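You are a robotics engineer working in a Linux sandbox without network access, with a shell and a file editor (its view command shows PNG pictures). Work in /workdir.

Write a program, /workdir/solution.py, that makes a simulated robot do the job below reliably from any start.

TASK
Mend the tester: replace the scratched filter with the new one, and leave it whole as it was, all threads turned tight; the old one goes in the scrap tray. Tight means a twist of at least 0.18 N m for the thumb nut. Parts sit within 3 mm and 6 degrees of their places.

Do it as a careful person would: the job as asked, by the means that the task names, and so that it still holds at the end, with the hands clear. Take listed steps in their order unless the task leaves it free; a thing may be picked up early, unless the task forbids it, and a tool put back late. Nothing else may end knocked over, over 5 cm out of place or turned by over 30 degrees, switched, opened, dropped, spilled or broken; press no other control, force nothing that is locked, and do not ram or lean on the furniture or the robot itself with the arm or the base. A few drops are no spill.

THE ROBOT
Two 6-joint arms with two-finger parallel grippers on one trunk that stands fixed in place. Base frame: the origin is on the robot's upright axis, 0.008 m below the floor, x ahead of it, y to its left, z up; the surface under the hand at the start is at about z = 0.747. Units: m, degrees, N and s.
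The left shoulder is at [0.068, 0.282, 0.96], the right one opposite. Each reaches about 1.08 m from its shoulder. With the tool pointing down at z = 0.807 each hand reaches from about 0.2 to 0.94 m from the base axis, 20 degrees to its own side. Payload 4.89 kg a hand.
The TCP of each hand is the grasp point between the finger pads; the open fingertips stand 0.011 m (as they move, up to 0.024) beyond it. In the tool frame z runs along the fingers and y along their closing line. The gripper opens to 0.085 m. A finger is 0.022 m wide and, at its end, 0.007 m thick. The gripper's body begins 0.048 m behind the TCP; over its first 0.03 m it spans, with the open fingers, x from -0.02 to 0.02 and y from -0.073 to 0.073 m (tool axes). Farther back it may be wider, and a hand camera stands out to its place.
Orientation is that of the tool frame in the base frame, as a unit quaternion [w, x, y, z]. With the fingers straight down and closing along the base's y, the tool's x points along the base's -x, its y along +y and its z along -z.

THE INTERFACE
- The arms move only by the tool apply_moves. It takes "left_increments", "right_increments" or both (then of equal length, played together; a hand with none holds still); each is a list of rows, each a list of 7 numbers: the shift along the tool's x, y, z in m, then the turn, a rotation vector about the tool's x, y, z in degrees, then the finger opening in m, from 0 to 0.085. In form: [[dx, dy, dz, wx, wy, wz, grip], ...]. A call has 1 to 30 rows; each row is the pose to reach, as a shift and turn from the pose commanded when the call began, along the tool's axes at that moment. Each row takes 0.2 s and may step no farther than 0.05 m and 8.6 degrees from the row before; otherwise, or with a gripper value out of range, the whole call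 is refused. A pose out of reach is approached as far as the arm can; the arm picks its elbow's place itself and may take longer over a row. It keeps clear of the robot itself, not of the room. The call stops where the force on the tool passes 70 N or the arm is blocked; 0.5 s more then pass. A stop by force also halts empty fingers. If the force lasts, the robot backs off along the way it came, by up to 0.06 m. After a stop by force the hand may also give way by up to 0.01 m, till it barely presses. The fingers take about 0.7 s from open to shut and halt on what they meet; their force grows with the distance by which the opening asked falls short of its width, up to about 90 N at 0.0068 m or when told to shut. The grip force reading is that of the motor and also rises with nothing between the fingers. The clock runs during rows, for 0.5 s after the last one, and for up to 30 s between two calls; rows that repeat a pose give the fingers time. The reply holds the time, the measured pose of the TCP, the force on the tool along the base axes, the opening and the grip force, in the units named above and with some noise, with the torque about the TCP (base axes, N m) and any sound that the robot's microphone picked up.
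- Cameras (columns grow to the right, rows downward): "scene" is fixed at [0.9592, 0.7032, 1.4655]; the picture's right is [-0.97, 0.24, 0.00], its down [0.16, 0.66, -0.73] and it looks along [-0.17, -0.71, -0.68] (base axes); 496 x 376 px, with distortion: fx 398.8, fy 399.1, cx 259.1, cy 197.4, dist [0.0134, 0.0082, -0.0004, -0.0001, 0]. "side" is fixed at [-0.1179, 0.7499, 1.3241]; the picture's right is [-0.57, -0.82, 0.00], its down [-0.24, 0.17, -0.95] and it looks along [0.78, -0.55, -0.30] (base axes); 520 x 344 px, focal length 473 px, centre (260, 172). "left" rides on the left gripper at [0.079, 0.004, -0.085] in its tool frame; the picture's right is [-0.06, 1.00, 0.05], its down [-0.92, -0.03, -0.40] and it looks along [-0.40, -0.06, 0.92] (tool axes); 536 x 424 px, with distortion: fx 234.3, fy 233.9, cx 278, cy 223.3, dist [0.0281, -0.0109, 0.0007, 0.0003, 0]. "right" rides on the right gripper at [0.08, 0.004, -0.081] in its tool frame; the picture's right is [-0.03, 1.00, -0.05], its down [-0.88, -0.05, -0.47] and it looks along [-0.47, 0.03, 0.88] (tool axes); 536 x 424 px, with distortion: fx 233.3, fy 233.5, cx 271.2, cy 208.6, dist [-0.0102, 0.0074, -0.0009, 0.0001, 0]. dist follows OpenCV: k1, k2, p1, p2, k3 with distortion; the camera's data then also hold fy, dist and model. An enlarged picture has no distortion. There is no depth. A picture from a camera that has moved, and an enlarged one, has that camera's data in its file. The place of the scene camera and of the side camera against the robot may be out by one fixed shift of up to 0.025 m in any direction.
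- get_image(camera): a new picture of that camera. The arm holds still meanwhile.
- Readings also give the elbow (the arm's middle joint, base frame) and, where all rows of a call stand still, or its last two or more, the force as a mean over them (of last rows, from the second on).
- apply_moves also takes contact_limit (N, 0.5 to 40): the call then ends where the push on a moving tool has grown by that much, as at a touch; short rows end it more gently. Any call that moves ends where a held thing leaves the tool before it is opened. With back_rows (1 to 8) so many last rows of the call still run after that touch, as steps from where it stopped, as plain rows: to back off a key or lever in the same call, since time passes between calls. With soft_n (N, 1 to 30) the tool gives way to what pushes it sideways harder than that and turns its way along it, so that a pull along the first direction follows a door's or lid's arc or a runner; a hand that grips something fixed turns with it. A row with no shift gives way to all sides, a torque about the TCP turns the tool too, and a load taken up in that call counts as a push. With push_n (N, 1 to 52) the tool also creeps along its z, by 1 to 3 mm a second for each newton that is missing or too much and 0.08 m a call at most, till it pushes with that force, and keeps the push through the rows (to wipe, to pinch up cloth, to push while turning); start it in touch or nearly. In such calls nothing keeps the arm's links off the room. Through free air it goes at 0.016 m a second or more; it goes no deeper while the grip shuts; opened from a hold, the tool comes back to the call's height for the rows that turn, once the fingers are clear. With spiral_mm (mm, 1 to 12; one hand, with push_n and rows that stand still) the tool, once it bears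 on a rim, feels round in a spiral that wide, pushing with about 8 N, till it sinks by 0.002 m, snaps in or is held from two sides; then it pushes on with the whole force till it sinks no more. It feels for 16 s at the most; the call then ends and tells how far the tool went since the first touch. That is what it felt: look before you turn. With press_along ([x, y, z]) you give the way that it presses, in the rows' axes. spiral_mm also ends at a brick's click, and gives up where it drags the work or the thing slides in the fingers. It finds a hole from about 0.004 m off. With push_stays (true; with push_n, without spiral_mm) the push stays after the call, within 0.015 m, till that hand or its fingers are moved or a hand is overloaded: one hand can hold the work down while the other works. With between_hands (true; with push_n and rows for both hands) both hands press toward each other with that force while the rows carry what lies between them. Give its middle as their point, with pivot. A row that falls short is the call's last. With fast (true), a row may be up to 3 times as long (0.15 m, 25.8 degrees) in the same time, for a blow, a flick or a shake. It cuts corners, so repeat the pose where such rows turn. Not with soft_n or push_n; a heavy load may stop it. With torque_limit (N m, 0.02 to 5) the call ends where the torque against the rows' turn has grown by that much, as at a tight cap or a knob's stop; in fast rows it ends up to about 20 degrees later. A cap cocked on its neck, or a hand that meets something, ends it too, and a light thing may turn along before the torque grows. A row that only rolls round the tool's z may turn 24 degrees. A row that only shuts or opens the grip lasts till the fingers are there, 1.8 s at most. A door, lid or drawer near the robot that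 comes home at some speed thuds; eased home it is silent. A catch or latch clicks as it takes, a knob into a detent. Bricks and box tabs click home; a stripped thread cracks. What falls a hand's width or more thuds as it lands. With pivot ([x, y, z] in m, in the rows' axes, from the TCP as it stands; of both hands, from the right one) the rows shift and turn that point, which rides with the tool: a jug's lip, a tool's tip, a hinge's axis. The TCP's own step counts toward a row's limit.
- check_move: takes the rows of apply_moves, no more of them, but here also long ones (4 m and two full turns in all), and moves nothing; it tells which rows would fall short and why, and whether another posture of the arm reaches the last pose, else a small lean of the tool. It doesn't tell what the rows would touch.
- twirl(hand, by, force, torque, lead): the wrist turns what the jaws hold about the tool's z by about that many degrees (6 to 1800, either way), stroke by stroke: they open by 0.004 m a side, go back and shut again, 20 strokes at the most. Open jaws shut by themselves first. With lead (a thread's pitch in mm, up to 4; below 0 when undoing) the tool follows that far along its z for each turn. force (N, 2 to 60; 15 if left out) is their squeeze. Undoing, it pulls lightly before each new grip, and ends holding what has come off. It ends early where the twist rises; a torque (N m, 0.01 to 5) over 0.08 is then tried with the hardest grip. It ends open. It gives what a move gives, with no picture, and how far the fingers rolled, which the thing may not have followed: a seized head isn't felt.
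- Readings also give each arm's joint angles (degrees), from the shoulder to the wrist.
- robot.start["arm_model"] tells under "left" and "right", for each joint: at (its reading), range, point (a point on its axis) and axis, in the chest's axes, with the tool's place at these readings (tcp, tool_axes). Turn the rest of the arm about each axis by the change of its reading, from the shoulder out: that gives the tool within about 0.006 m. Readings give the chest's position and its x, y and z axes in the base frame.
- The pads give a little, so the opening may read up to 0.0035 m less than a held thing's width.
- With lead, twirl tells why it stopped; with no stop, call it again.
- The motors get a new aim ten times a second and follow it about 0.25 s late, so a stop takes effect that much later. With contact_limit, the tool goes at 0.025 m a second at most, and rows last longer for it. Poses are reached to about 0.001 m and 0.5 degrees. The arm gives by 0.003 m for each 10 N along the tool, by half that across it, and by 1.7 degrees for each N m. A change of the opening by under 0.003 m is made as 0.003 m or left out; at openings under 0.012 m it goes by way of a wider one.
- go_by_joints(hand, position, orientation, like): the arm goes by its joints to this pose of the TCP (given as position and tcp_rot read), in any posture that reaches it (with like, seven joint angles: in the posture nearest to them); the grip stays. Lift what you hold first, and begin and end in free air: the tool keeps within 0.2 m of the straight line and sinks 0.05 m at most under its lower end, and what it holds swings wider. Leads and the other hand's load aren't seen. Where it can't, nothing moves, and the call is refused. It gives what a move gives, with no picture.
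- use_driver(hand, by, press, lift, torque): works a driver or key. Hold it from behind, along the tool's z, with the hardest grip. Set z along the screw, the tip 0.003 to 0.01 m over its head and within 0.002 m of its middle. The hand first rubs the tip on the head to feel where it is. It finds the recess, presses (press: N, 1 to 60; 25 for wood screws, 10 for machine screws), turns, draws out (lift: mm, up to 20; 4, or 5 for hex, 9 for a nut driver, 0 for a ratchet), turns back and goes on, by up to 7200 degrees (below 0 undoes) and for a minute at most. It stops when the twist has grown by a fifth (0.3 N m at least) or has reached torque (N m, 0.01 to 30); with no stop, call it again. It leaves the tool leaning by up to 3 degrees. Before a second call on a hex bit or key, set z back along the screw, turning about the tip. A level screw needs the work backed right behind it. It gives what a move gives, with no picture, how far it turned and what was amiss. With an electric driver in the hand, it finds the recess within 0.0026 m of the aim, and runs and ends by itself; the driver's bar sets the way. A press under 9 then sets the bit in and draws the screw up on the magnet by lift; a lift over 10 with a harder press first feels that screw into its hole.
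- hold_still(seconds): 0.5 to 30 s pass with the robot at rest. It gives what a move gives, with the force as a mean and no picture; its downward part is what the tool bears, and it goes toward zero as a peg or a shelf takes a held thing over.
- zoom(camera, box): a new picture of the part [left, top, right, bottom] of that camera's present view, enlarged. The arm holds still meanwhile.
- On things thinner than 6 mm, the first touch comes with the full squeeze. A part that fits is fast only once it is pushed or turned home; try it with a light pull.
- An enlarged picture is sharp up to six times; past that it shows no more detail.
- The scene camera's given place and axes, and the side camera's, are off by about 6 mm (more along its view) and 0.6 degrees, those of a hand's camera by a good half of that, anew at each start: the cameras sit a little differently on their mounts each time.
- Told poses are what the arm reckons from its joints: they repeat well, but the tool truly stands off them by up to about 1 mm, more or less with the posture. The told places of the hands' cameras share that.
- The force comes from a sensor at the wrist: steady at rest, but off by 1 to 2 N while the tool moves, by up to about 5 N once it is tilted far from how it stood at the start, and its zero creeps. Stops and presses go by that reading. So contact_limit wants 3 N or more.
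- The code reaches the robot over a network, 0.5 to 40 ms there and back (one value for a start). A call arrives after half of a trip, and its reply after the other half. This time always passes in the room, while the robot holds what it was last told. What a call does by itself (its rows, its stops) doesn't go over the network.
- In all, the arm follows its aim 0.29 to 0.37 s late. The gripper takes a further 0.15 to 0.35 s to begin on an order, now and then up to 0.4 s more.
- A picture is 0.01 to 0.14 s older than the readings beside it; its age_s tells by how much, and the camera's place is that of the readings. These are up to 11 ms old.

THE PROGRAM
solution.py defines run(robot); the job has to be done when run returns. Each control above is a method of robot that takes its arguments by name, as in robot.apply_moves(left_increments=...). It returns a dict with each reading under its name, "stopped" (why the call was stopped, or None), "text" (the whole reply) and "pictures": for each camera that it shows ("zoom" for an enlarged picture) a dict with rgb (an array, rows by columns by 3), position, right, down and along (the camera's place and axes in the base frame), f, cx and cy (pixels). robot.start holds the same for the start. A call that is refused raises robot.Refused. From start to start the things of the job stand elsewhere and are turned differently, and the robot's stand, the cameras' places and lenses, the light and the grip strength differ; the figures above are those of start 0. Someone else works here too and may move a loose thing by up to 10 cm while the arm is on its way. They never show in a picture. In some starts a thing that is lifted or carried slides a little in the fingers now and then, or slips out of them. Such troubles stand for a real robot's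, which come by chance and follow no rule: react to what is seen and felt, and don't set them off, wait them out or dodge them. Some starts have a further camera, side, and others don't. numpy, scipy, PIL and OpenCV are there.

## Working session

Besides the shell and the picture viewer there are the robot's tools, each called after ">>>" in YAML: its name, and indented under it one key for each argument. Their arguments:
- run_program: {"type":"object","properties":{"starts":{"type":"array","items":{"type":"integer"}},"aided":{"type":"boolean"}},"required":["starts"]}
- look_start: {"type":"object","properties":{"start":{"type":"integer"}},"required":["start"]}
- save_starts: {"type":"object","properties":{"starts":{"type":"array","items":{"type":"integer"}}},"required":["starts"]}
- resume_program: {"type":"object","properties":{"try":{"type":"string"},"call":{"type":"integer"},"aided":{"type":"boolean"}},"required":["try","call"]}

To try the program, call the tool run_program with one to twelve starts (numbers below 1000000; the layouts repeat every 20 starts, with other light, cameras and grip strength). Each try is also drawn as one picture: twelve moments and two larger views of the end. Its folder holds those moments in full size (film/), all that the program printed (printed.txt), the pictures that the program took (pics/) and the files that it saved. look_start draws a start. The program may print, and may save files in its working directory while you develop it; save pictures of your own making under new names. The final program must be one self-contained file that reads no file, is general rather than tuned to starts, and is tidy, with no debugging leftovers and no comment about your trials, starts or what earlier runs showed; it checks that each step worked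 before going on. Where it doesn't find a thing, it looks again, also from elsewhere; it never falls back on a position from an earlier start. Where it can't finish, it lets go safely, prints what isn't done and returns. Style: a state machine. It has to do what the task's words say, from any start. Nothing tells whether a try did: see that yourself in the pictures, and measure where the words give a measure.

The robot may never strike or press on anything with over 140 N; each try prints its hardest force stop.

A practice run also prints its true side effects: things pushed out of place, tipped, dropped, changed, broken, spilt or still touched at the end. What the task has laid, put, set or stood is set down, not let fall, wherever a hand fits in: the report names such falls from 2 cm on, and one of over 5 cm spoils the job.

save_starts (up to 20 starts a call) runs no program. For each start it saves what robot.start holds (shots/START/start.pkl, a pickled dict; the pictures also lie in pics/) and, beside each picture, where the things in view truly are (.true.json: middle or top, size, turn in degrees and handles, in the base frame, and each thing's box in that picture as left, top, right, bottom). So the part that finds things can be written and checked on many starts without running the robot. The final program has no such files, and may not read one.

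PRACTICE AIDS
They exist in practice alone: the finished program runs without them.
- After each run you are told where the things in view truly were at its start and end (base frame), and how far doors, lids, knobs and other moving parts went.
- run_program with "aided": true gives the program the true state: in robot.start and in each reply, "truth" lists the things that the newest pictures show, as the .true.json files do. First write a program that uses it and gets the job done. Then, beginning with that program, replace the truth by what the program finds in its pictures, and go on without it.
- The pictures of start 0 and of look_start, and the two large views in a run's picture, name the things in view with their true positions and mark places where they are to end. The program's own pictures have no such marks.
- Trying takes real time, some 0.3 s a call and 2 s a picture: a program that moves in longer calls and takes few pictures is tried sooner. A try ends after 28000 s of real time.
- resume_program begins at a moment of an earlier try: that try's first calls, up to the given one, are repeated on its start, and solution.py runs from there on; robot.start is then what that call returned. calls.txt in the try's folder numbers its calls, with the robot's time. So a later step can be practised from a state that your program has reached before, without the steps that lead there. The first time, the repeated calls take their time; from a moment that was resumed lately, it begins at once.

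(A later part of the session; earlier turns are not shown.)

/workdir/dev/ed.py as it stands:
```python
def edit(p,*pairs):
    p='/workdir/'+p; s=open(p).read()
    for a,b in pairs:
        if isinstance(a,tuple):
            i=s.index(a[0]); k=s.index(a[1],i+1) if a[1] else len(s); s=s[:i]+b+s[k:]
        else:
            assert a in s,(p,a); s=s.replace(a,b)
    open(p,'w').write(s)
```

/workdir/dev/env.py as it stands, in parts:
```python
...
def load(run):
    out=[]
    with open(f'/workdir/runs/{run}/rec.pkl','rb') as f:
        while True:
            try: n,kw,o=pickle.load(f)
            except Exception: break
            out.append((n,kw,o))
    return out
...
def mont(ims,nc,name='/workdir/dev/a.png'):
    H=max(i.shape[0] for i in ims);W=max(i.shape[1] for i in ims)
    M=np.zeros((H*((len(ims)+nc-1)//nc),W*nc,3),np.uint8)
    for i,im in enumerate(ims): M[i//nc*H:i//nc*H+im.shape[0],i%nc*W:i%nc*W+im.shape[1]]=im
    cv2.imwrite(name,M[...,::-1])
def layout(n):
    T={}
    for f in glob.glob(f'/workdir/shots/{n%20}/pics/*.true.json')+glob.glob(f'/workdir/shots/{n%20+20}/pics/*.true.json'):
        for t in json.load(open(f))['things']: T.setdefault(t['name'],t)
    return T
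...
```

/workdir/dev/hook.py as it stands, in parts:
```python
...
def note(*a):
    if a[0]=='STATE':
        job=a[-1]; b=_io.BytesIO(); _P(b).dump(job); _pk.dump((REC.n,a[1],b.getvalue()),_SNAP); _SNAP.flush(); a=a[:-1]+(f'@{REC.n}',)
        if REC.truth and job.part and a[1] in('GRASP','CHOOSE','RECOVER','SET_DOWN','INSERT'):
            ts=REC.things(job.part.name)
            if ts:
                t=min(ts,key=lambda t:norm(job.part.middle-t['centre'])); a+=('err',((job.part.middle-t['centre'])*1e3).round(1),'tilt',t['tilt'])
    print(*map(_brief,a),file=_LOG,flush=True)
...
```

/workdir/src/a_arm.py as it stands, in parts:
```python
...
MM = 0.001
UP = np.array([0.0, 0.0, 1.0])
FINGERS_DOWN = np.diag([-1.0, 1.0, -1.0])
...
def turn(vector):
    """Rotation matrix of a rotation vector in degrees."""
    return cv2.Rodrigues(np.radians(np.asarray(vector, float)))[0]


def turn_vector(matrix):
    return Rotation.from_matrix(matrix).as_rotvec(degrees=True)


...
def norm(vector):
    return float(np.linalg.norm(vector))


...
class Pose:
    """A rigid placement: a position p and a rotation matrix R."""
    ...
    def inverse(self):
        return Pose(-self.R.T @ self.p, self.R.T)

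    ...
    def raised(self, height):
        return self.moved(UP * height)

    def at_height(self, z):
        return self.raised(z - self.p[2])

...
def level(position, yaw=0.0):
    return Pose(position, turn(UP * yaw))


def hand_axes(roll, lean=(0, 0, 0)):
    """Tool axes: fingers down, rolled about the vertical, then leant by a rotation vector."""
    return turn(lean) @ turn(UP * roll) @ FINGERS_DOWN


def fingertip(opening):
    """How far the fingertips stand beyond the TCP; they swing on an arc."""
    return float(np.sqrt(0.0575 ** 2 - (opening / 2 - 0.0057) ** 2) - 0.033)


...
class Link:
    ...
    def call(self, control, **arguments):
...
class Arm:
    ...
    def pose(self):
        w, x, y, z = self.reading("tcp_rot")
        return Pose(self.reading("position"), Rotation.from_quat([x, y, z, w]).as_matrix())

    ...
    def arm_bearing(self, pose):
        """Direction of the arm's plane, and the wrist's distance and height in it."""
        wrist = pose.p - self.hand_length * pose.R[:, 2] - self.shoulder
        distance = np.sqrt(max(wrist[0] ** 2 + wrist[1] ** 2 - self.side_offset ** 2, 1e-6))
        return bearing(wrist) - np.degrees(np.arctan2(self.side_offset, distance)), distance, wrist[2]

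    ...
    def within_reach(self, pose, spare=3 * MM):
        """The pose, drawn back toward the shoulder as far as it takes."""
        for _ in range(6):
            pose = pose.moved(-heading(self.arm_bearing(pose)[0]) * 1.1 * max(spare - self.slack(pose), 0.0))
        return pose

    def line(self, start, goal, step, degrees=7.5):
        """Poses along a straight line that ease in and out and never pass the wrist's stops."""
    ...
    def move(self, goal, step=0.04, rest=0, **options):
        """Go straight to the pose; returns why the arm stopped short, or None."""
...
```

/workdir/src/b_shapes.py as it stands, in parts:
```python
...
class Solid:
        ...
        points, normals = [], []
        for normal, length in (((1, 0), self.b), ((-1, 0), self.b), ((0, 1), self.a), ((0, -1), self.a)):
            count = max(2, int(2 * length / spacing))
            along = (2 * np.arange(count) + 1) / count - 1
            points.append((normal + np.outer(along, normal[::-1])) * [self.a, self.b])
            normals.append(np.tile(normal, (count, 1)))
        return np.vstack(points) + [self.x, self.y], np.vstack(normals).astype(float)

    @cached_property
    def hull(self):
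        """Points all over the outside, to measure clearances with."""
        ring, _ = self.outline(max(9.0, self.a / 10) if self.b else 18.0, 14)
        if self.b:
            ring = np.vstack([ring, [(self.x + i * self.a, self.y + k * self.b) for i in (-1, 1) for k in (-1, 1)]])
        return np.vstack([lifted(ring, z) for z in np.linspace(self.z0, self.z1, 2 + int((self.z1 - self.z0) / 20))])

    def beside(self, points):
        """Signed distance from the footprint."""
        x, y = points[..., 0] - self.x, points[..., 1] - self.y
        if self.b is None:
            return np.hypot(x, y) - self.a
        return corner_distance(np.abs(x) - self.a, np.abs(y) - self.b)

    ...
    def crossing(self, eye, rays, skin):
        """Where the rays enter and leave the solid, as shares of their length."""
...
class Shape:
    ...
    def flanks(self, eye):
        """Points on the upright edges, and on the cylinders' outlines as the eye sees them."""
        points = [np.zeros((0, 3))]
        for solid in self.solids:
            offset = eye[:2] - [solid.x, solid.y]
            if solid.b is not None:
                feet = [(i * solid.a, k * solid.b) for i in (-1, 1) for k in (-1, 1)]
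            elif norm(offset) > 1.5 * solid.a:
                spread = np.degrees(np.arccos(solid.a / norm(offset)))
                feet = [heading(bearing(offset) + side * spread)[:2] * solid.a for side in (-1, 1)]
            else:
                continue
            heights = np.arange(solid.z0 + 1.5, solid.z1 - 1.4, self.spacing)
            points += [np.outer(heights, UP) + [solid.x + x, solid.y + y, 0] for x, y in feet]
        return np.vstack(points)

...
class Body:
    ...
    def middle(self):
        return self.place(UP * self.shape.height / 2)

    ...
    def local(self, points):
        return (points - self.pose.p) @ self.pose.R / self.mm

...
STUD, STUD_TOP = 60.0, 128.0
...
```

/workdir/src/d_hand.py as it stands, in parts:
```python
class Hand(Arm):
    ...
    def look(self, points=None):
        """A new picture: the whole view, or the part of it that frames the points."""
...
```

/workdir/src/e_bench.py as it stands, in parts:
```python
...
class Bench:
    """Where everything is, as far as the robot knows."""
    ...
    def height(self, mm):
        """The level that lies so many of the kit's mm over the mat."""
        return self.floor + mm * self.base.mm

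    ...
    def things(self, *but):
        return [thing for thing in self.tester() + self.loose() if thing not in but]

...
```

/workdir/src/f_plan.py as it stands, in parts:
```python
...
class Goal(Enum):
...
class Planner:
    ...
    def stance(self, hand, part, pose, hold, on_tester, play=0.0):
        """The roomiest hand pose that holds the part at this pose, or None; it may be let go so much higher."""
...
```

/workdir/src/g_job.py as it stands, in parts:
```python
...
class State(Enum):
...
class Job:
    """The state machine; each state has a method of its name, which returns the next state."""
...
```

View /workdir/dev/a.png

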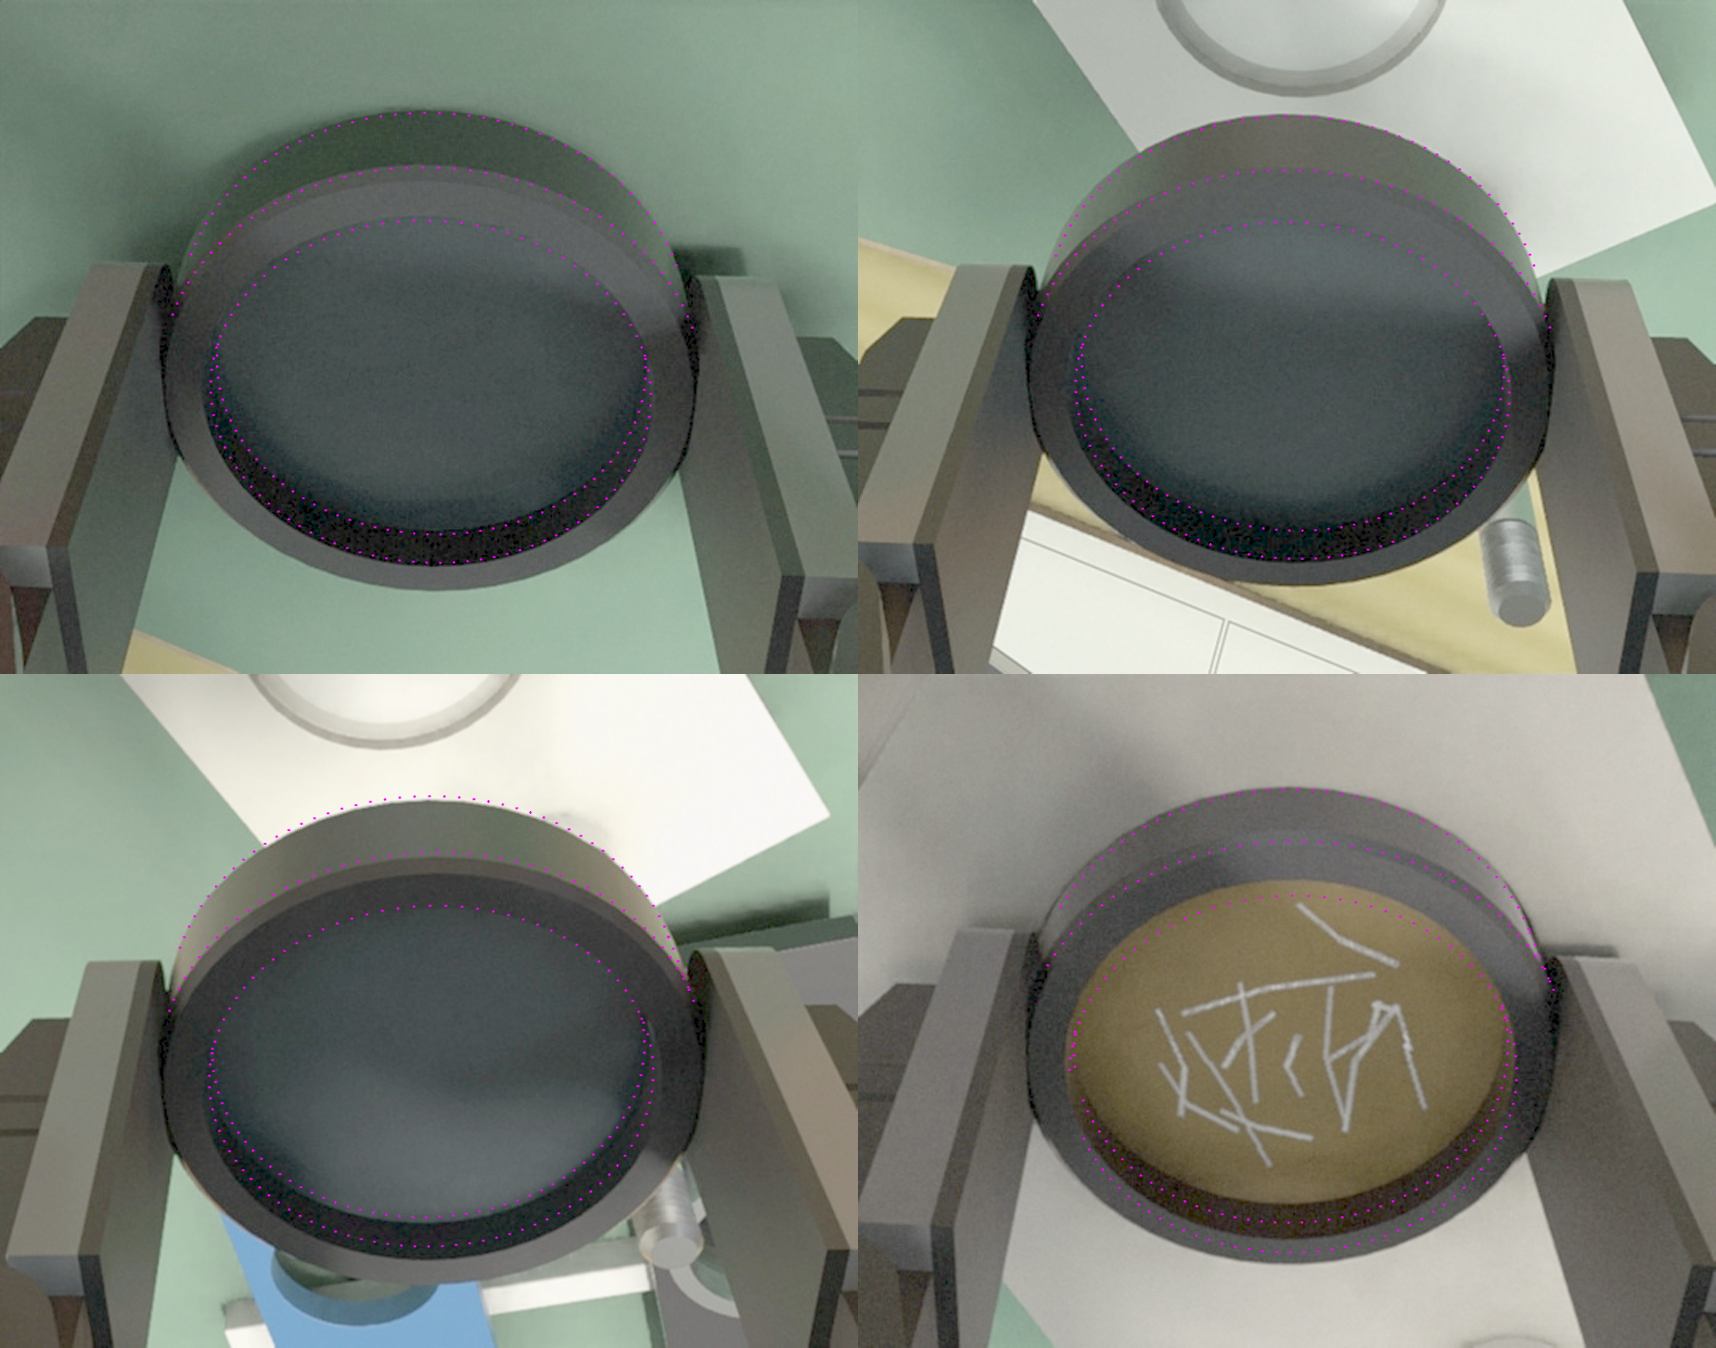

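```bash
cd /workdir && awk '/STATE INSERT thumb/{c=1} /cont=3.0/||/torq/||/^left/||/^entered/||/^STATE INS/{if(c)print} /STATE RELEASE/{c=0}' runs/011_start13/log.txt | cut -c1-150 | sed 's/ \[(\[0.64.*0.819.*//; s/t=[0-9.]* l//' | awk '/^left/{printf "\n%s",$0;next}{printf " %s",$0}' | sed 's/(\[0.5[^)]*),//; s/\[0.0 0.0//; s/torq=0.1 [0-9.]* [0-9.]*//' | cut -c1-260; grep "^left\|^pull" runs/011_start13/log.txt | head -26 | cut -c1-110
```

```text
 STATE INSERT thumb nut @416 err [-0.   0.8 -0.9] tilt 0    #421  n=12 [0.1 0.1 11.0|0 -0 0|21.5] cont=3.0 654.9 229.4 902.6 F -0.6 0.6 -0.2 Tz -0.01 w 25.2 17.6 j 165 stopped:row 9 ( the force on t entered [ 0.2511 -0.1482 -6.7224]
left 10.25 9.83 0.93 [ ([0.655, 0.229, 0.885], -26.0, 0)]    #424  n=15  1.2|0 0 333|21.5]  901.8 F 0.1 -1.3 -1.8 Tz 0.02 w 25.2 17.7 j -168
left 8.36 8.94 0.99 [ ([0.655, 0.228, 0.883], 1.0, 0)]    #429  n=15  1.2|0 0 336|21.5]  901.4 F -0.6 -3.6 0.2 Tz 0.02 w 24.8 17.4 j -168
left 7.09 7.44 0.98 [ ([0.655, 0.228, 0.882], 25.0, 0)]    #434  n=15  1.2|0 0 336|21.5]  900.3 F -1.3 -3.6 0.5 Tz 0.03 w 24.8 17.4 j -168
left 6.33 5.94 0.97 [ ([0.655, 0.228, 0.881], 49.0, 0)]    #439  n=15  1.2|0 0 336|21.5]  898.7 F -2.8 -1.4 0.9 Tz 0.02 w 25.2 17.8 j -168
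left 5.08 5.04 0.95 [ ([0.655, 0.228, 0.88], 73.0, 0)]    #444  n=15  1.2|0 0 336|21.5]  897.8 F -0.5 -3.4 0.3 Tz 0.03 w 25.6 16.4 j -168
left 4.19 3.43 1.0 [ ([0.655, 0.229, 0.879], 96.0, 0)]    #449  n=15  1.2|0 0 336|21.5]  896.5 F 2.0 -3.1 0.5 Tz 0.04 w 25.2 16.9 j -168
left 2.97 2.33 0.98 [ ([0.655, 0.229, 0.878], 121.0, 0)]    #454  n=15  1.2|0 0 336|21.5]  895.3 F -3.0 -0.7 0.9 Tz 0.04 w 24.8 18.1 j -168
left 1.9 1.83 0.99 [ ([0.655, 0.229, 0.877], 144.0, 0)]    #459  n=12  0.9|0 0 261|21.5]  894.8 F 1.8 -2.0 3.0 Tz 0.02 w 24.8 17.1 j -93
left 0.54 0.83 0.98 [ ([0.655, 0.229, 0.876], -117.0, 0)]    #461  n=19  0.3|0 0 75|21.5]  894.5 F -1.4 0.5 3.6 Tz 0.02 w 24.8 18.5 j -168
left 0.47 0.24 1.0 [ ([0.655, 0.229, 0.876], 168.0, 0)]    #466  n=30  0.4|0 0 120|21.5]  893.8 F 2.0 -1.9 0.5 Tz 0.03 w 25.2 18.0 j 48
left -0.05 -0.16 1.0 [ ([0.655, 0.229, 0.875], 48.0, 0)]    #468  n=30  0.4|0 0 120|21.5]  893.6 F -0.5 0.0 0.5 Tz -0.09 w 25.2 17.7 j -3 stopped:row 14 : the torque grew STATE INSERT thumb nut @507 err [-0.2 -0.1 -0.8] tilt 0    #512  n=12 [-0.0 0.0 10.9|0 -0
left 8.23 7.96 0.98 [([0.626, 0.339, 0.883], -167.0, 0), ([0.654, 0.229, 0.875], -19.0, 0)]    #515  n=15  1.2|0 0 332|21.5]  901.8 F 0.2 -0.7 3.4 Tz 0.03 w 25.2 17.8 j -168
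left 6.81 6.46 0.98 [([0.626, 0.339, 0.882], -140.0, 0), ([0.654, 0.229, 0.875], -19.0, 0)]    #520  n=15  1.2|0 0 336|21.5]  900.2 F -0.6 0.0 0.5 Tz 0.0 w 24.8 17.5 j -168
left 5.79 5.17 0.98 [([0.626, 0.339, 0.881], -116.0, 0), ([0.654, 0.229, 0.875], -19.0, 0)]    #525  n=15  1.2|0 0 336|21.5]  898.9 F -0.2 -0.2 0.8 Tz 0.04 w 25.2 17.2 j -168
left 4.49 3.97 0.98 [([0.626, 0.339, 0.88], -92.0, 0), ([0.654, 0.229, 0.875], -19.0, 0)]    #530  n=15  1.2|0 0 336|21.5]  897.9 F 0.6 0.0 0.6 Tz 0.01 w 25.2 17.7 j -168
left 3.86 2.87 0.98 [([0.626, 0.339, 0.879], -68.0, 0), ([0.654, 0.229, 0.875], -19.0, 0)]    #535  n=15  1.2|0 0 336|21.5]  896.7 F -0.4 0.3 0.6 Tz 0.04 w 25.6 17.4 j -168
left 2.51 1.87 0.98 [([0.626, 0.339, 0.878], -44.0, 0), ([0.654, 0.229, 0.875], -19.0, 0)]    #540  n=15  1.2|0 0 336|21.5]  895.9 F 0.2 -0.1 3.3 Tz 0.04 w 25.2 17.8 j -168
left 1.74 0.37 0.96 [([0.626, 0.339, 0.877], -21.0, 0), ([0.654, 0.229, 0.875], -19.0, 0)]    #545  n=10  0.7|0 0 212|21.5]  894.6 F -0.3 -0.3 0.6 Tz 0.02 w 24.8 17.0 j -44
left 1.28 -0.33 1.0 [([0.626, 0.339, 0.876], 127.0, 0), ([0.654, 0.229, 0.875], -19.0, 0)]    #547  n=4  0.3|0 0 81|21.5]  894.3 F -1.0 0.3 0.9 Tz 0.03 w 24.8 17.2 j -126
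left -0.02 -0.64 0.96 [([0.626, 0.339, 0.876], 45.0, 0), ([0.654, 0.229, 0.875], -19.0, 0)]    #549  n=11  0.1|0 0 42|21.5]  894.1 F -0.6 0.0 0.3 Tz 0.03 w 24.8 17.1 j -168
left 0.72 -0.54 0.96 [([0.626, 0.339, 0.876], 3.0, 0), ([0.654, 0.229, 0.875], -19.0, 0)]    #554  n=30  0.4|0 0 120|21.5]  893.9 F -0.6 -0.1 0.2 Tz 0.01 w 25.2 17.5 j 48
left -0.02 -1.04 0.99 [([0.626, 0.339, 0.875], -117.0, 0), ([0.654, 0.229, 0.875], -19.0, 0)]    #556  n=30  0.4|0 0 120|21.5]  893.9 F -1.5 0.5 1.7 Tz -0.1 w 25.2 17.7 j -9 stopped:row 15 : the torque grew 
left 0.00972678006412353 [([0.626, 0.338, 0.876], 7.0, 0), ([0.655, 0.228, 0.875], -75.0, 0)] [([0.641, 0.283,
left 0.008726225458867476 [([0.626, 0.338, 0.878], -17.0, 0), ([0.655, 0.228, 0.875], -75.0, 0)] [([0.641, 0.2
left 0.0075267000683795215 [([0.626, 0.338, 0.879], -41.0, 0), ([0.655, 0.228, 0.875], -75.0, 0)] [([0.641, 0.
pull 5.76
left 0.006426700068379532 [([0.626, 0.338, 0.88], -65.0, 0), ([0.655, 0.228, 0.875], -75.0, 0)] [([0.641, 0.28
pull 6.05
left 0.005026145462488585 [([0.626, 0.338, 0.881], -89.0, 0), ([0.655, 0.228, 0.875], -75.0, 0)] [([0.641, 0.2
pull 5.83
left 0.00382529802650311 [([0.626, 0.338, 0.882], -113.0, 0), ([0.655, 0.228, 0.875], -75.0, 0)] [([0.641, 0.2
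pull 5.58
left 0.0029274893898720844 [([0.626, 0.338, 0.883], -138.0, 0), ([0.655, 0.228, 0.875], -75.0, 0)] [([0.641, 0
pull 5.6
left 0.0019255634468059446 [([0.627, 0.338, 0.884], -162.0, 0), ([0.655, 0.228, 0.875], -75.0, 0)] [([0.641, 0
pull -0.08000000000000002
left 0.011338162810201724 [([0.528, 0.291, 0.765], 27.0, 0), ([0.655, 0.228, 0.876], 148.0, 0)] [([0.641, 0.28
left 0.010038859803743971 [([0.528, 0.291, 0.765], 27.0, 0), ([0.655, 0.228, 0.877], 124.0, 0)] [([0.641, 0.28
left 0.008639527120909207 [([0.528, 0.291, 0.765], 27.0, 0), ([0.655, 0.228, 0.878], 100.0, 0)] [([0.641, 0.28
left 0.007538099809378029 [([0.528, 0.291, 0.765], 27.0, 0), ([0.655, 0.228, 0.879], 76.0, 0)] [([0.641, 0.283
pull 6.29
left 0.006138162810201742 [([0.528, 0.291, 0.765], 27.0, 0), ([0.655, 0.228, 0.88], 52.0, 0)] [([0.641, 0.283,
pull 6.3100000000000005
left 0.005138857566561961 [([0.528, 0.291, 0.765], 27.0, 0), ([0.655, 0.228, 0.881], 28.0, 0)] [([0.641, 0.283
pull 6.180000000000001
left 0.003739570242806689 [([0.528, 0.291, 0.765], 27.0, 0), ([0.655, 0.228, 0.882], 4.0, 0)] [([0.641, 0.283,
pull 3.23
left 0.002737237369618284 [([0.528, 0.291, 0.765], 27.0, 0), ([0.655, 0.229, 0.883], -20.0, 0)] [([0.641, 0.28
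```

```bash
cd /workdir && cat > dev/t5.py <<'E'
exec(open('/workdir/dev/env.py').read())
ims=[]
for n in (0,1,3,8,13,17):
    s=pickle.load(open(f'/workdir/shots/{n}/start.pkl','rb')); T=layout(n)
    print(n,{k:(v.get('centre'),v.get('size'),v.get('yaw')) for k,v in T.items() if k not in('tester base','new filter','stage plate','eyepiece bridge','spacer tube','thumb nut','scratched filter','scrap','scrap tray','teal cloth','yellow t-shirt')})
    ims.append(s['pictures'].get('side',s['pictures']['scene'])['rgb'])
mont(ims,3)
E
python dev/t5.py
```

```text
0 {}
1 {'work board': ([0.872, 0.077, 0.748], [0.667, 0.241, 0.023], -54.0)}
3 {'work board': ([0.708, -0.109, 0.749], [0.673, 0.243, 0.023], -95.0)}
8 {'work board': ([0.712, 0.037, 0.761], [0.684, 0.247, 0.024], -91.0)}
13 {'work board': ([0.648, 0.236, 0.76], [0.682, 0.246, 0.024], -73.0)}
17 {'work board': ([0.765, -0.014, 0.749], [0.673, 0.243, 0.023], -100.0)}
```

View /workdir/dev/a.png

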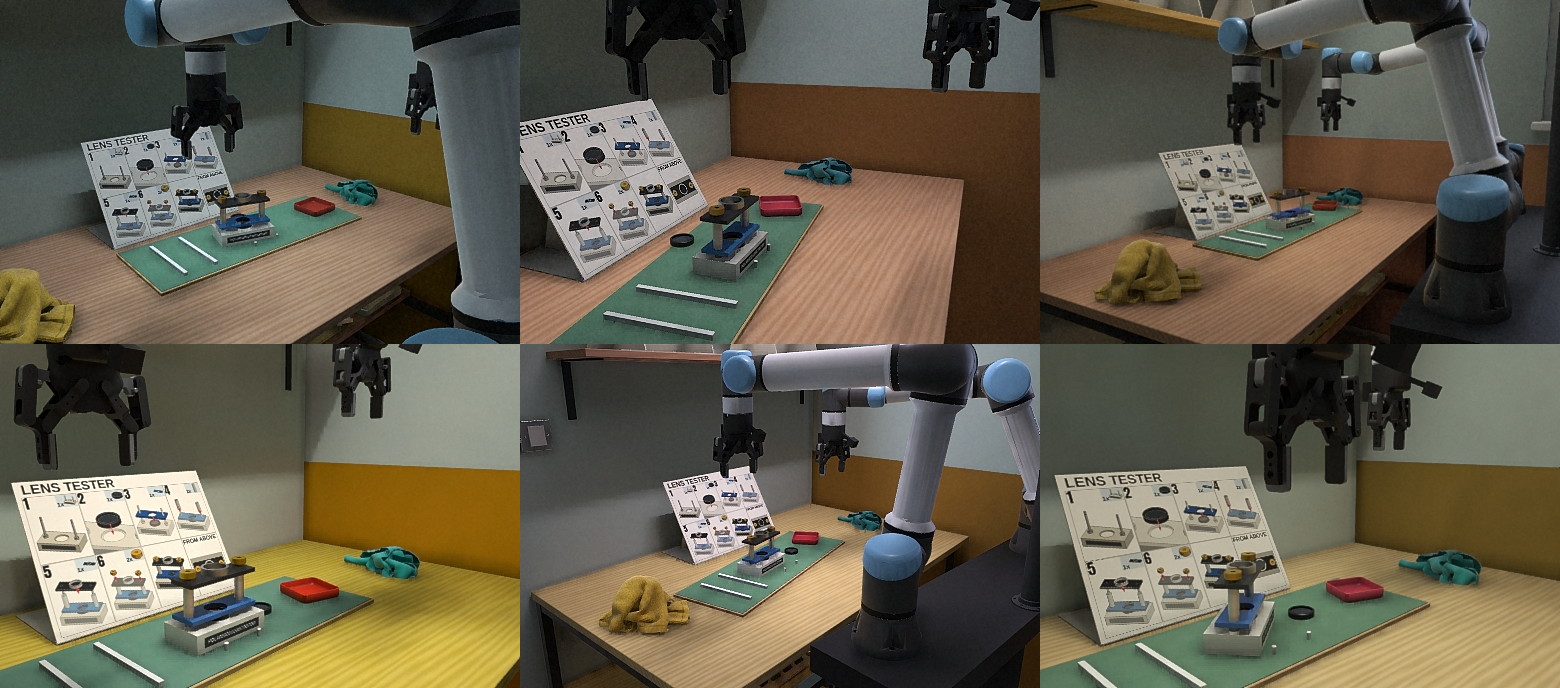

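```bash
cd /workdir && cat > /tmp/e.py <<'E'
exec(open('/workdir/dev/ed.py').read())
edit('src/b_shapes.py',
('''    def beside(self, points):''','''    @cached_property
    def cores(self):
        """Plain solids that block the sight as this one does."""
        cut = self.chamfer
        return [replace(self, z0=self.z0 + cut, z1=self.z1 - cut), replace(self, a=self.a - 1.6 * cut)] if cut else [self]

    def beside(self, points):'''),
('''        for solid in self.solids:
            enter, leave = solid.crossing(eye, rays, skin)
''','''        for core in (core for solid in self.solids for core in solid.cores):
            enter, leave = core.crossing(eye, rays, skin)
'''))
E
python /tmp/e.py; cat > dev/exp3.py <<'E'
_rng=np.random.default_rng()
def _carry(self):
    hand,part,plan,bench=self.hand,self.part,self.plan,self.bench
    place=self.planner.stance(hand,part,plan.target,hand.hold,plan.goal is Goal.SEAT,play=2*MM)
    if part is bench.new: place=place.raised(0.09)
    route=self.planner.route(hand,place.raised(0.035))
    if len(route)>2: hand.move(route[0]); route=route[1:]
    path=hand.line(hand.aim,route[0],0.025)
    k=int(_rng.integers(1,max(2,min(len(path),22)-1)))
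    rows=[]
    for i,p in enumerate(path[:k+3]):
        s=hand.aim.inverse()@p; rows.append([*map(float,np.r_[s.p,turn_vector(s.R)]),float(hand.opening if i<k else part.width+4*MM)])
    hand.link.call('apply_moves',**{hand.side+'_increments':rows}); hand.aim=hand.pose
    hand.load=None; hand.opening=0.085; part.pose=hand.pose@hand.hold; bench.scrap.append(part); self.tries=0
    note('STATE','DROPPED',part.name,self)
    hand.move(hand.within_reach(hand.pose.at_height(max(hand.pose.p[2],bench.floor+0.2))),rest=5)
    seen=[]
    def around(point,zoom):
        b=bench.board.pose; out=b.R[:,1]*np.sign(b.R[:,1]@b.p)
        above=Pose(point,FINGERS_DOWN).at_height(bench.height(STUD_TOP))
        for roll,shift in ((100,(0.01,0,0.07)),(0,(-0.08,0.11,0.09)),(0,(-0.08,-0.11,0.09)),(-100,(0.01,0,0.07)))[::1 if zoom else -1]:
            d=hand.arm_bearing(above)[0]+roll; p=level(above.p,d)(shift); p=p-out*max((p-b.p)@out-0.03,0)
            hand.move(hand.within_reach(Pose(p,hand_axes(d)),8*MM),rest=2)
            hand.look(point+zoom*np.vstack([np.eye(3),-np.eye(3)]) if zoom else None); seen.extend(REC.things(part.name))
    around(part.pose.p,0)
    old=[q.middle for q in bench.parts if q is not part and q.name==part.name]
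    ts=[t for t in seen if all(norm(o-t['centre'])>0.012 for o in old)]
    if ts:
        t=ts[-1]; note('DROP',part.name,'from',part.middle.round(3),'to',t['centre'],'h',round((t['centre'][2]-bench.floor)/bench.base.mm),'tilt',t['tilt'],'base',bench.base.local(np.array(t['centre'])).round(),'board',bench.board.local(np.array(t['centre'])).round(),REC.n)
        around(np.array(t['centre']),0.06 if part.shape.round else 0.1)
        part.pose=Pose(np.array(t['centre'])-UP*part.shape.height/2*part.mm)
    else: note('DROP',part.name,'gone')
    return State.CHOOSE
def _choose(self):
    b=self.bench
    if b.lost: return State.SEARCH
    left=[p for p in b.parts if p not in b.scrap]
    if not left: return State.FINISH
    self.part=left[0]; self.goal=Goal.TRAY if self.part is b.old else Goal.SEAT if self.part is b.new else Goal.BENCH
    return State.APPROACH
def _loose(self):
    h=self.hand; part=self.part; pick=h.aim
    heel=np.array([-11*MM,0,fingertip(part.width)]); R=turn([0,11,0]); p=pick@Pose(heel-R@heel,R)
    h.move(p.raised(-1*MM),step=0.5*MM,rest=2); h.move(p.raised(8*MM),rest=2); h.move(pick.raised(0.012),rest=2)
Job.carry=_carry; Job.choose=_choose; Job.work_loose=_loose; Bench.track=lambda *a,**k:None
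E
python dev/build.py exp=dev/exp3.py
```

```text
1591 lines
```

>>> run_program:
  starts: [0,1,5,9,10,12,14,15]
  aided: true

```text
start 0: the program ran to its end; ended at 544 s after 299 calls; force stops 0; side effects: pt worn was dropped, not set down; pt bridge was dropped, not set down; picture: runs/015_start0/film.png
truly, at the start (base frame, m): tester base middle [0.877, 0.11, 0.818], turned -101.0 degrees; new filter middle [0.983, 0.058, 0.763], turned 33.0 degrees; stage plate middle [0.877, 0.11, 0.804], turned -101.0 degrees; eyepiece bridge middle [0.877, 0.11, 0.869], turned -101.0 degrees; spacer tube middle [0.889, 0.166, 0.833], turned -101.0 degrees; spacer tube middle [0.866, 0.055, 0.833], turned -101.0 degrees; thumb nut middle [0.889, 0.166, 0.874], turned 58.0 degrees; thumb nut middle [0.866, 0.055, 0.874], turned 120.0 degrees; scratched filter middle [0.877, 0.11, 0.794], turned -101.0 degrees; scrap top [0.909, -0.178, 0.762], turned -83.0 degrees
truly, at the end (base frame, m): tester base middle [0.878, 0.109, 0.818], turned -103.0 degrees; new filter middle [0.95, 0.006, 0.763], turned 33.0 degrees; stage plate middle [0.708, 0.112, 0.751], turned -76.0 degrees; eyepiece bridge middle [0.826, 0.288, 0.777], turned -87.0 degrees; spacer tube middle [0.825, 0.194, 0.766], turned -46.0 degrees; spacer tube middle [0.744, 0.12, 0.756], turned -168.0 degrees; thumb nut middle [0.816, 0.06, 0.77], turned 80.0 degrees; thumb nut middle [0.792, 0.161, 0.765], turned 115.0 degrees; scratched filter middle [0.895, -0.072, 0.763], turned -114.0 degrees; scrap top [0.909, -0.178, 0.762], turned -83.0 degrees; work board middle [0.886, 0.084, 0.759], turned -86.0 degrees; leaflet middle [1.137, 0.223, 0.88], turned -84.0 degrees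; scrap tray middle [0.909, -0.178, 0.768], turned -83.0 degrees; work board middle [0.847, 0.158, 0.418], turned -83.0 degrees; teal cloth middle [0.925, -0.382, 0.771], its own corners [[0.915, -0.34, 0.752], [0.834, -0.36, 0.766], [0.894, -0.336, 0.801], [1.06, -0.371, 0.748]], 18% lying open
approach: the new filter is not where it was

start 1: the program ran to its end; ended at 593 s after 337 calls; force stops 0; side effects: pt spacer0 on the floor; pt filter is still touched; pt worn was dropped, not set down; pt spacer1 was dropped, not set down; picture: runs/015_start1/film.png
truly, at the start (base frame, m): tester base middle [0.84, 0.081, 0.806], turned -57.0 degrees; new filter middle [0.968, 0.123, 0.752], turned -131.0 degrees; stage plate middle [0.84, 0.081, 0.792], turned -57.0 degrees; eyepiece bridge middle [0.84, 0.081, 0.856], turned -57.0 degrees; spacer tube middle [0.809, 0.128, 0.822], turned -57.0 degrees; spacer tube middle [0.87, 0.035, 0.822], turned -57.0 degrees; thumb nut middle [0.809, 0.128, 0.863], turned 116.0 degrees; thumb nut middle [0.87, 0.035, 0.862], turned 75.0 degrees; scratched filter middle [0.84, 0.081, 0.782], turned -57.0 degrees; scrap top [1.004, -0.15, 0.751], turned -32.0 degrees; yellow t-shirt middle [0.613, 0.489, 0.768], its own corners (two of the hem, then the upper outer ends) [[0.568, 0.554, 0.738], [0.612, 0.497, 0.738], [0.554, 0.396, 0.738], [0.65, 0.576, 0.738]], the middle of its top edge [0.637, 0.405, 0.742], 21% lying open
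truly, at the end (base frame, m): tester base middle [0.835, 0.084, 0.806], turned -55.0 degrees; new filter middle [0.963, 0.117, 0.782], turned -135.0 degrees; stage plate middle [0.763, 0.219, 0.76], turned -59.0 degrees; eyepiece bridge middle [0.717, 0.187, 0.765], turned -56.0 degrees; spacer tube middle [0.952, -0.386, 0.005], turned -48.0 degrees; spacer tube middle [0.753, 0.095, 0.772], turned -48.0 degrees; thumb nut middle [0.873, 0.167, 0.754], turned 64.0 degrees; thumb nut middle [0.995, 0.13, 0.749], turned 84.0 degrees; scratched filter middle [0.926, 0.007, 0.752], turned -150.0 degrees; scrap top [1.004, -0.15, 0.751], turned -32.0 degrees; work board middle [0.872, 0.077, 0.748], turned -54.0 degrees; leaflet middle [1.126, 0.194, 0.869], turned -58.0 degrees; scrap tray middle [1.004, -0.15, 0.758], turned -32.0 degrees
Traceback (most recent call last):
  File "solution.py", line 1588, in run
    else: _run(REC)
          ~~~~^^^^^
  File "solution.py", line 1474, in run
    Job(robot).run()
    ~~~~~~~~~~~~~~^^
  File "solution.py", line 1126, in run
    state = getattr(self, state.name.lower())()
  File "solution.py", line 1480, in _carry
    if part is bench.new: place=place.raised(0.09)
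                                ^^^^^^^^^^^^
AttributeError: 'NoneType' object has no attribute 'raised'

start 5: the program ran to its end; ended at 529 s after 293 calls; force stops 0; side effects: pt bridge was dropped, not set down; picture: runs/015_start5/film.png
truly, at the start (base frame, m): tester base middle [0.848, 0.061, 0.815], turned -87.0 degrees; new filter middle [0.915, 0.176, 0.758], turned -144.0 degrees; stage plate middle [0.848, 0.061, 0.8], turned -87.0 degrees; eyepiece bridge middle [0.848, 0.061, 0.868], turned -87.0 degrees; spacer tube middle [0.845, 0.12, 0.831], turned -87.0 degrees; spacer tube middle [0.851, 0.002, 0.831], turned -87.0 degrees; thumb nut middle [0.845, 0.12, 0.874], turned -87.0 degrees; thumb nut middle [0.851, 0.002, 0.875], turned 9.0 degrees; scratched filter middle [0.848, 0.061, 0.79], turned -87.0 degrees; scrap top [0.913, -0.151, 0.756], turned 172.0 degrees; scrap tray middle [0.913, -0.151, 0.763], turned 172.0 degrees
truly, at the end (base frame, m): tester base middle [0.848, 0.061, 0.815], turned -87.0 degrees; new filter middle [0.915, 0.176, 0.758], turned -144.0 degrees; stage plate middle [0.781, 0.307, 0.775], turned -82.0 degrees; eyepiece bridge middle [0.803, 0.221, 0.768], turned -84.0 degrees; spacer tube middle [0.559, 0.116, 0.75], turned 176.0 degrees; spacer tube middle [0.651, 0.051, 0.75], turned 117.0 degrees; thumb nut middle [0.542, 0.14, 0.755], turned -64.0 degrees; thumb nut middle [0.69, -0.196, 0.749], turned -114.0 degrees; scratched filter middle [0.848, 0.061, 0.79], turned -87.0 degrees; scrap top [0.913, -0.151, 0.756], turned 172.0 degrees; work board middle [0.86, 0.107, 0.754], turned -81.0 degrees; scrap tray middle [0.913, -0.151, 0.763], turned 172.0 degrees; leaflet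 middle [1.133, 0.077, 0.874], turned -85.0 degrees
approach: the scratched filter is not where it was

start 9: the program ran to its end; ended at 591 s after 332 calls; force stops 0; side effects: pt worn was dropped, not set down; pt bridge was dropped, not set down; picture: runs/015_start9/film.png
truly, at the start (base frame, m): tester base middle [0.873, 0.096, 0.82], turned -92.0 degrees; new filter middle [0.922, -0.078, 0.765], turned 68.0 degrees; stage plate middle [0.873, 0.096, 0.805], turned -92.0 degrees; eyepiece bridge middle [0.873, 0.096, 0.87], turned -92.0 degrees; spacer tube middle [0.875, 0.152, 0.835], turned -92.0 degrees; spacer tube middle [0.871, 0.04, 0.835], turned -92.0 degrees; thumb nut middle [0.875, 0.152, 0.875], turned 27.0 degrees; thumb nut middle [0.871, 0.04, 0.875], turned -92.0 degrees; scratched filter middle [0.873, 0.096, 0.795], turned -92.0 degrees; scrap top [0.918, -0.169, 0.763], turned -17.0 degrees; scrap tray middle [0.918, -0.169, 0.77], turned -17.0 degrees; teal cloth middle [0.91, -0.426, 0.773], its own corners [[0.898, -0.384, 0.754], [0.818, -0.408, 0.768], [0.877, -0.381, 0.803], [1.044, -0.408, 0.75]], 18% lying open
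truly, at the end (base frame, m): tester base middle [0.874, 0.094, 0.82], turned -94.0 degrees; new filter middle [0.928, -0.076, 0.765], turned 68.0 degrees; stage plate middle [0.809, 0.24, 0.788], turned -84.0 degrees; eyepiece bridge middle [0.789, 0.268, 0.778], turned -84.0 degrees; spacer tube middle [0.447, 0.22, 0.758], turned -13.0 degrees; spacer tube middle [0.724, 0.056, 0.763], turned 63.0 degrees; thumb nut middle [0.728, 0.033, 0.756], turned 66.0 degrees; thumb nut middle [0.834, 0.008, 0.767], turned -59.0 degrees; scratched filter middle [0.886, -0.034, 0.765], turned -76.0 degrees; scrap top [0.918, -0.169, 0.763], turned -17.0 degrees

start 10: the program ran to its end; ended at 564 s after 329 calls; force stops 0; side effects: pt worn was dropped, not set down; pt filter was dropped, not set down; picture: runs/015_start10/film.png
truly, at the start (base frame, m): tester base middle [0.82, -0.011, 0.806], turned -105.0 degrees; new filter middle [0.783, -0.187, 0.75], turned -109.0 degrees; stage plate middle [0.82, -0.011, 0.792], turned -105.0 degrees; eyepiece bridge middle [0.82, -0.011, 0.858], turned -105.0 degrees; spacer tube middle [0.835, 0.045, 0.822], turned -105.0 degrees; spacer tube middle [0.805, -0.068, 0.822], turned -105.0 degrees; thumb nut middle [0.835, 0.045, 0.864], turned 131.0 degrees; thumb nut middle [0.805, -0.068, 0.864], turned 127.0 degrees; scratched filter middle [0.82, -0.011, 0.781], turned -105.0 degrees; scrap top [0.736, -0.282, 0.748], turned 127.0 degrees; scrap tray middle [0.736, -0.282, 0.755], turned 127.0 degrees; yellow t-shirt middle [0.869, 0.485, 0.765], its own corners (two of the hem, then the upper outer ends) [[0.879, 0.563, 0.735], [0.874, 0.491, 0.735], [0.763, 0.455, 0.734], [0.954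, 0.524, 0.734]], the middle of its top edge [0.83, 0.407, 0.738], 21% lying open
truly, at the end (base frame, m): tester base middle [0.82, -0.011, 0.806], turned -105.0 degrees; new filter middle [0.785, -0.187, 0.75], turned -107.0 degrees; stage plate middle [0.772, 0.059, 0.765], turned -105.0 degrees; eyepiece bridge middle [0.73, 0.138, 0.754], turned -129.0 degrees; spacer tube middle [0.708, -0.045, 0.753], turned -53.0 degrees; spacer tube middle [0.71, -0.114, 0.771], turned -103.0 degrees; thumb nut middle [0.744, -0.141, 0.757], turned -160.0 degrees; thumb nut middle [0.729, -0.098, 0.751], turned 125.0 degrees; scratched filter middle [0.728, -0.271, 0.754], turned 24.0 degrees; scrap top [0.736, -0.282, 0.748], turned 127.0 degrees

start 12: the program ran to its end; ended at 594 s after 328 calls; force stops 0; side effects: pt nut0 on the floor; pt worn was dropped, not set down; picture: runs/015_start12/film.png
truly, at the start (base frame, m): tester base middle [0.727, -0.027, 0.815], turned -105.0 degrees; new filter middle [0.821, -0.142, 0.758], turned -143.0 degrees; stage plate middle [0.727, -0.027, 0.8], turned -105.0 degrees; eyepiece bridge middle [0.727, -0.027, 0.868], turned -105.0 degrees; spacer tube middle [0.742, 0.03, 0.831], turned -105.0 degrees; spacer tube middle [0.711, -0.084, 0.831], turned -105.0 degrees; thumb nut middle [0.742, 0.03, 0.874], turned -146.0 degrees; thumb nut middle [0.711, -0.084, 0.876], turned -154.0 degrees; scratched filter middle [0.727, -0.027, 0.789], turned -105.0 degrees; scrap top [0.688, -0.332, 0.756], turned -23.0 degrees; scrap tray middle [0.688, -0.332, 0.763], turned -23.0 degrees; work board middle [0.733, -0.052, 0.754], turned -101.0 degrees
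truly, at the end (base frame, m): tester base middle [0.726, -0.027, 0.815], turned -105.0 degrees; new filter middle [0.743, -0.047, 0.793], turned -96.0 degrees; stage plate middle [0.604, -0.015, 0.764], turned -110.0 degrees; eyepiece bridge middle [0.56, 0.01, 0.752], turned -60.0 degrees; spacer tube middle [0.692, 0.074, 0.761], turned 0.0 degrees; spacer tube middle [0.585, 0.045, 0.75], turned -142.0 degrees; thumb nut middle [-0.931, 0.8, 0.015], turned -11.0 degrees; thumb nut middle [0.607, -0.184, 0.76], turned 96.0 degrees; scratched filter middle [0.74, -0.218, 0.758], turned -126.0 degrees; scrap top [0.688, -0.332, 0.756], turned -23.0 degrees; teal cloth middle [0.617, -0.529, 0.765], its own corners [[0.619, -0.486, 0.746], [0.536, -0.482, 0.76], [0.601, -0.476, 0.795], [0.749, -0.556, 0.742]], 18% lying open; scrap tray middle [0.688, -0.332, 0.763], turned -23.0 degrees

start 14: the program ran to its end; ended at 471 s after 265 calls; force stops 0; side effects: pt stage is still touched; pt spacer0 was dropped, not set down; picture: runs/015_start14/film.png
truly, at the start (base frame, m): tester base middle [0.761, 0.091, 0.812], turned -69.0 degrees; new filter middle [0.788, -0.025, 0.755], turned -128.0 degrees; stage plate middle [0.761, 0.091, 0.797], turned -69.0 degrees; eyepiece bridge middle [0.761, 0.091, 0.865], turned -69.0 degrees; spacer tube middle [0.74, 0.146, 0.828], turned -69.0 degrees; spacer tube middle [0.782, 0.036, 0.828], turned -69.0 degrees; thumb nut middle [0.74, 0.146, 0.872], turned 90.0 degrees; thumb nut middle [0.782, 0.036, 0.87], turned -69.0 degrees; scratched filter middle [0.761, 0.091, 0.787], turned -69.0 degrees; scrap top [0.739, -0.142, 0.753], turned -10.0 degrees; work board middle [0.689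, 0.129, 0.751], turned -83.0 degrees; scrap tray middle [0.739, -0.142, 0.76], turned -10.0 degrees; leaflet middle [0.947, 0.185, 0.871], turned -85.0 degrees; teal cloth middle [0.69, -0.378, 0.762], its own corners [[0.682, -0.336, 0.743], [0.6, -0.351, 0.757], [0.661, -0.33, 0.792], [0.825, -0.373, 0.739]], 18% lying open
truly, at the end (base frame, m): tester base middle [0.76, 0.091, 0.812], turned -69.0 degrees; new filter middle [0.788, -0.025, 0.755], turned -128.0 degrees; stage plate middle [0.743, 0.158, 0.792], turned -51.0 degrees; eyepiece bridge middle [0.655, 0.267, 0.766], turned -83.0 degrees; spacer tube middle [0.674, 0.037, 0.776], turned -98.0 degrees; spacer tube middle [0.698, 0.033, 0.776], turned -92.0 degrees; thumb nut middle [0.691, 0.069, 0.757], turned 116.0 degrees; thumb nut middle [0.654, -0.003, 0.757], turned -55.0 degrees; scratched filter middle [0.76, 0.091, 0.787], turned -69.0 degrees; scrap top [0.739, -0.142, 0.753], turned -10.0 degrees; work board middle [0.689, 0.129, 0.751], turned -83.0 degrees; leaflet middle [0.947, 0.185, 0.871], turned -85.0 degrees; scrap tray middle [0.739, -0.142, 0.76], turned -10.0 degrees; teal cloth middle [0.69, -0.378, 0.762], its own corners [[0.682, -0.336, 0.743], [0.6, -0.351, 0.757], [0.661, -0.33, 0.792], [0.825, -0.373, 0.739]], 18% lying open
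grasp: the fingers met something on the way to the scratched filter

start 15: the program ran to its end; ended at 598 s after 339 calls; force stops 0; side effects: pt worn was dropped, not set down; pt spacer1 was dropped, not set down; picture: runs/015_start15/film.png
truly, at the start (base frame, m): tester base middle [0.71, 0.039, 0.803], turned -88.0 degrees; new filter middle [0.796, 0.027, 0.747], turned 54.0 degrees; stage plate middle [0.71, 0.039, 0.789], turned -88.0 degrees; eyepiece bridge middle [0.71, 0.04, 0.856], turned -88.0 degrees; spacer tube middle [0.708, 0.098, 0.819], turned -88.0 degrees; spacer tube middle [0.711, -0.018, 0.819], turned -88.0 degrees; thumb nut middle [0.708, 0.097, 0.861], turned 97.0 degrees; thumb nut middle [0.711, -0.019, 0.863], turned 120.0 degrees; scratched filter middle [0.71, 0.039, 0.778], turned -88.0 degrees; scrap top [0.798, -0.217, 0.745], turned -100.0 degrees; work board middle [0.698, -0.019, 0.743], turned -86.0 degrees; scrap tray middle [0.798, -0.217, 0.752], turned -100.0 degrees
truly, at the end (base frame, m): tester base middle [0.711, 0.04, 0.803], turned -88.0 degrees; new filter middle [0.793, 0.027, 0.747], turned 54.0 degrees; stage plate middle [0.598, 0.146, 0.753], turned -143.0 degrees; eyepiece bridge middle [0.528, 0.069, 0.746], turned -75.0 degrees; spacer tube middle [0.579, 0.048, 0.75], turned 175.0 degrees; spacer tube middle [0.637, -0.021, 0.75], turned -35.0 degrees; thumb nut middle [0.653, 0.062, 0.749], turned 58.0 degrees; thumb nut middle [0.655, -0.049, 0.749], turned -64.0 degrees; scratched filter middle [0.744, -0.132, 0.747], turned 111.0 degrees; scrap top [0.798, -0.217, 0.745], turned -100.0 degrees
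```

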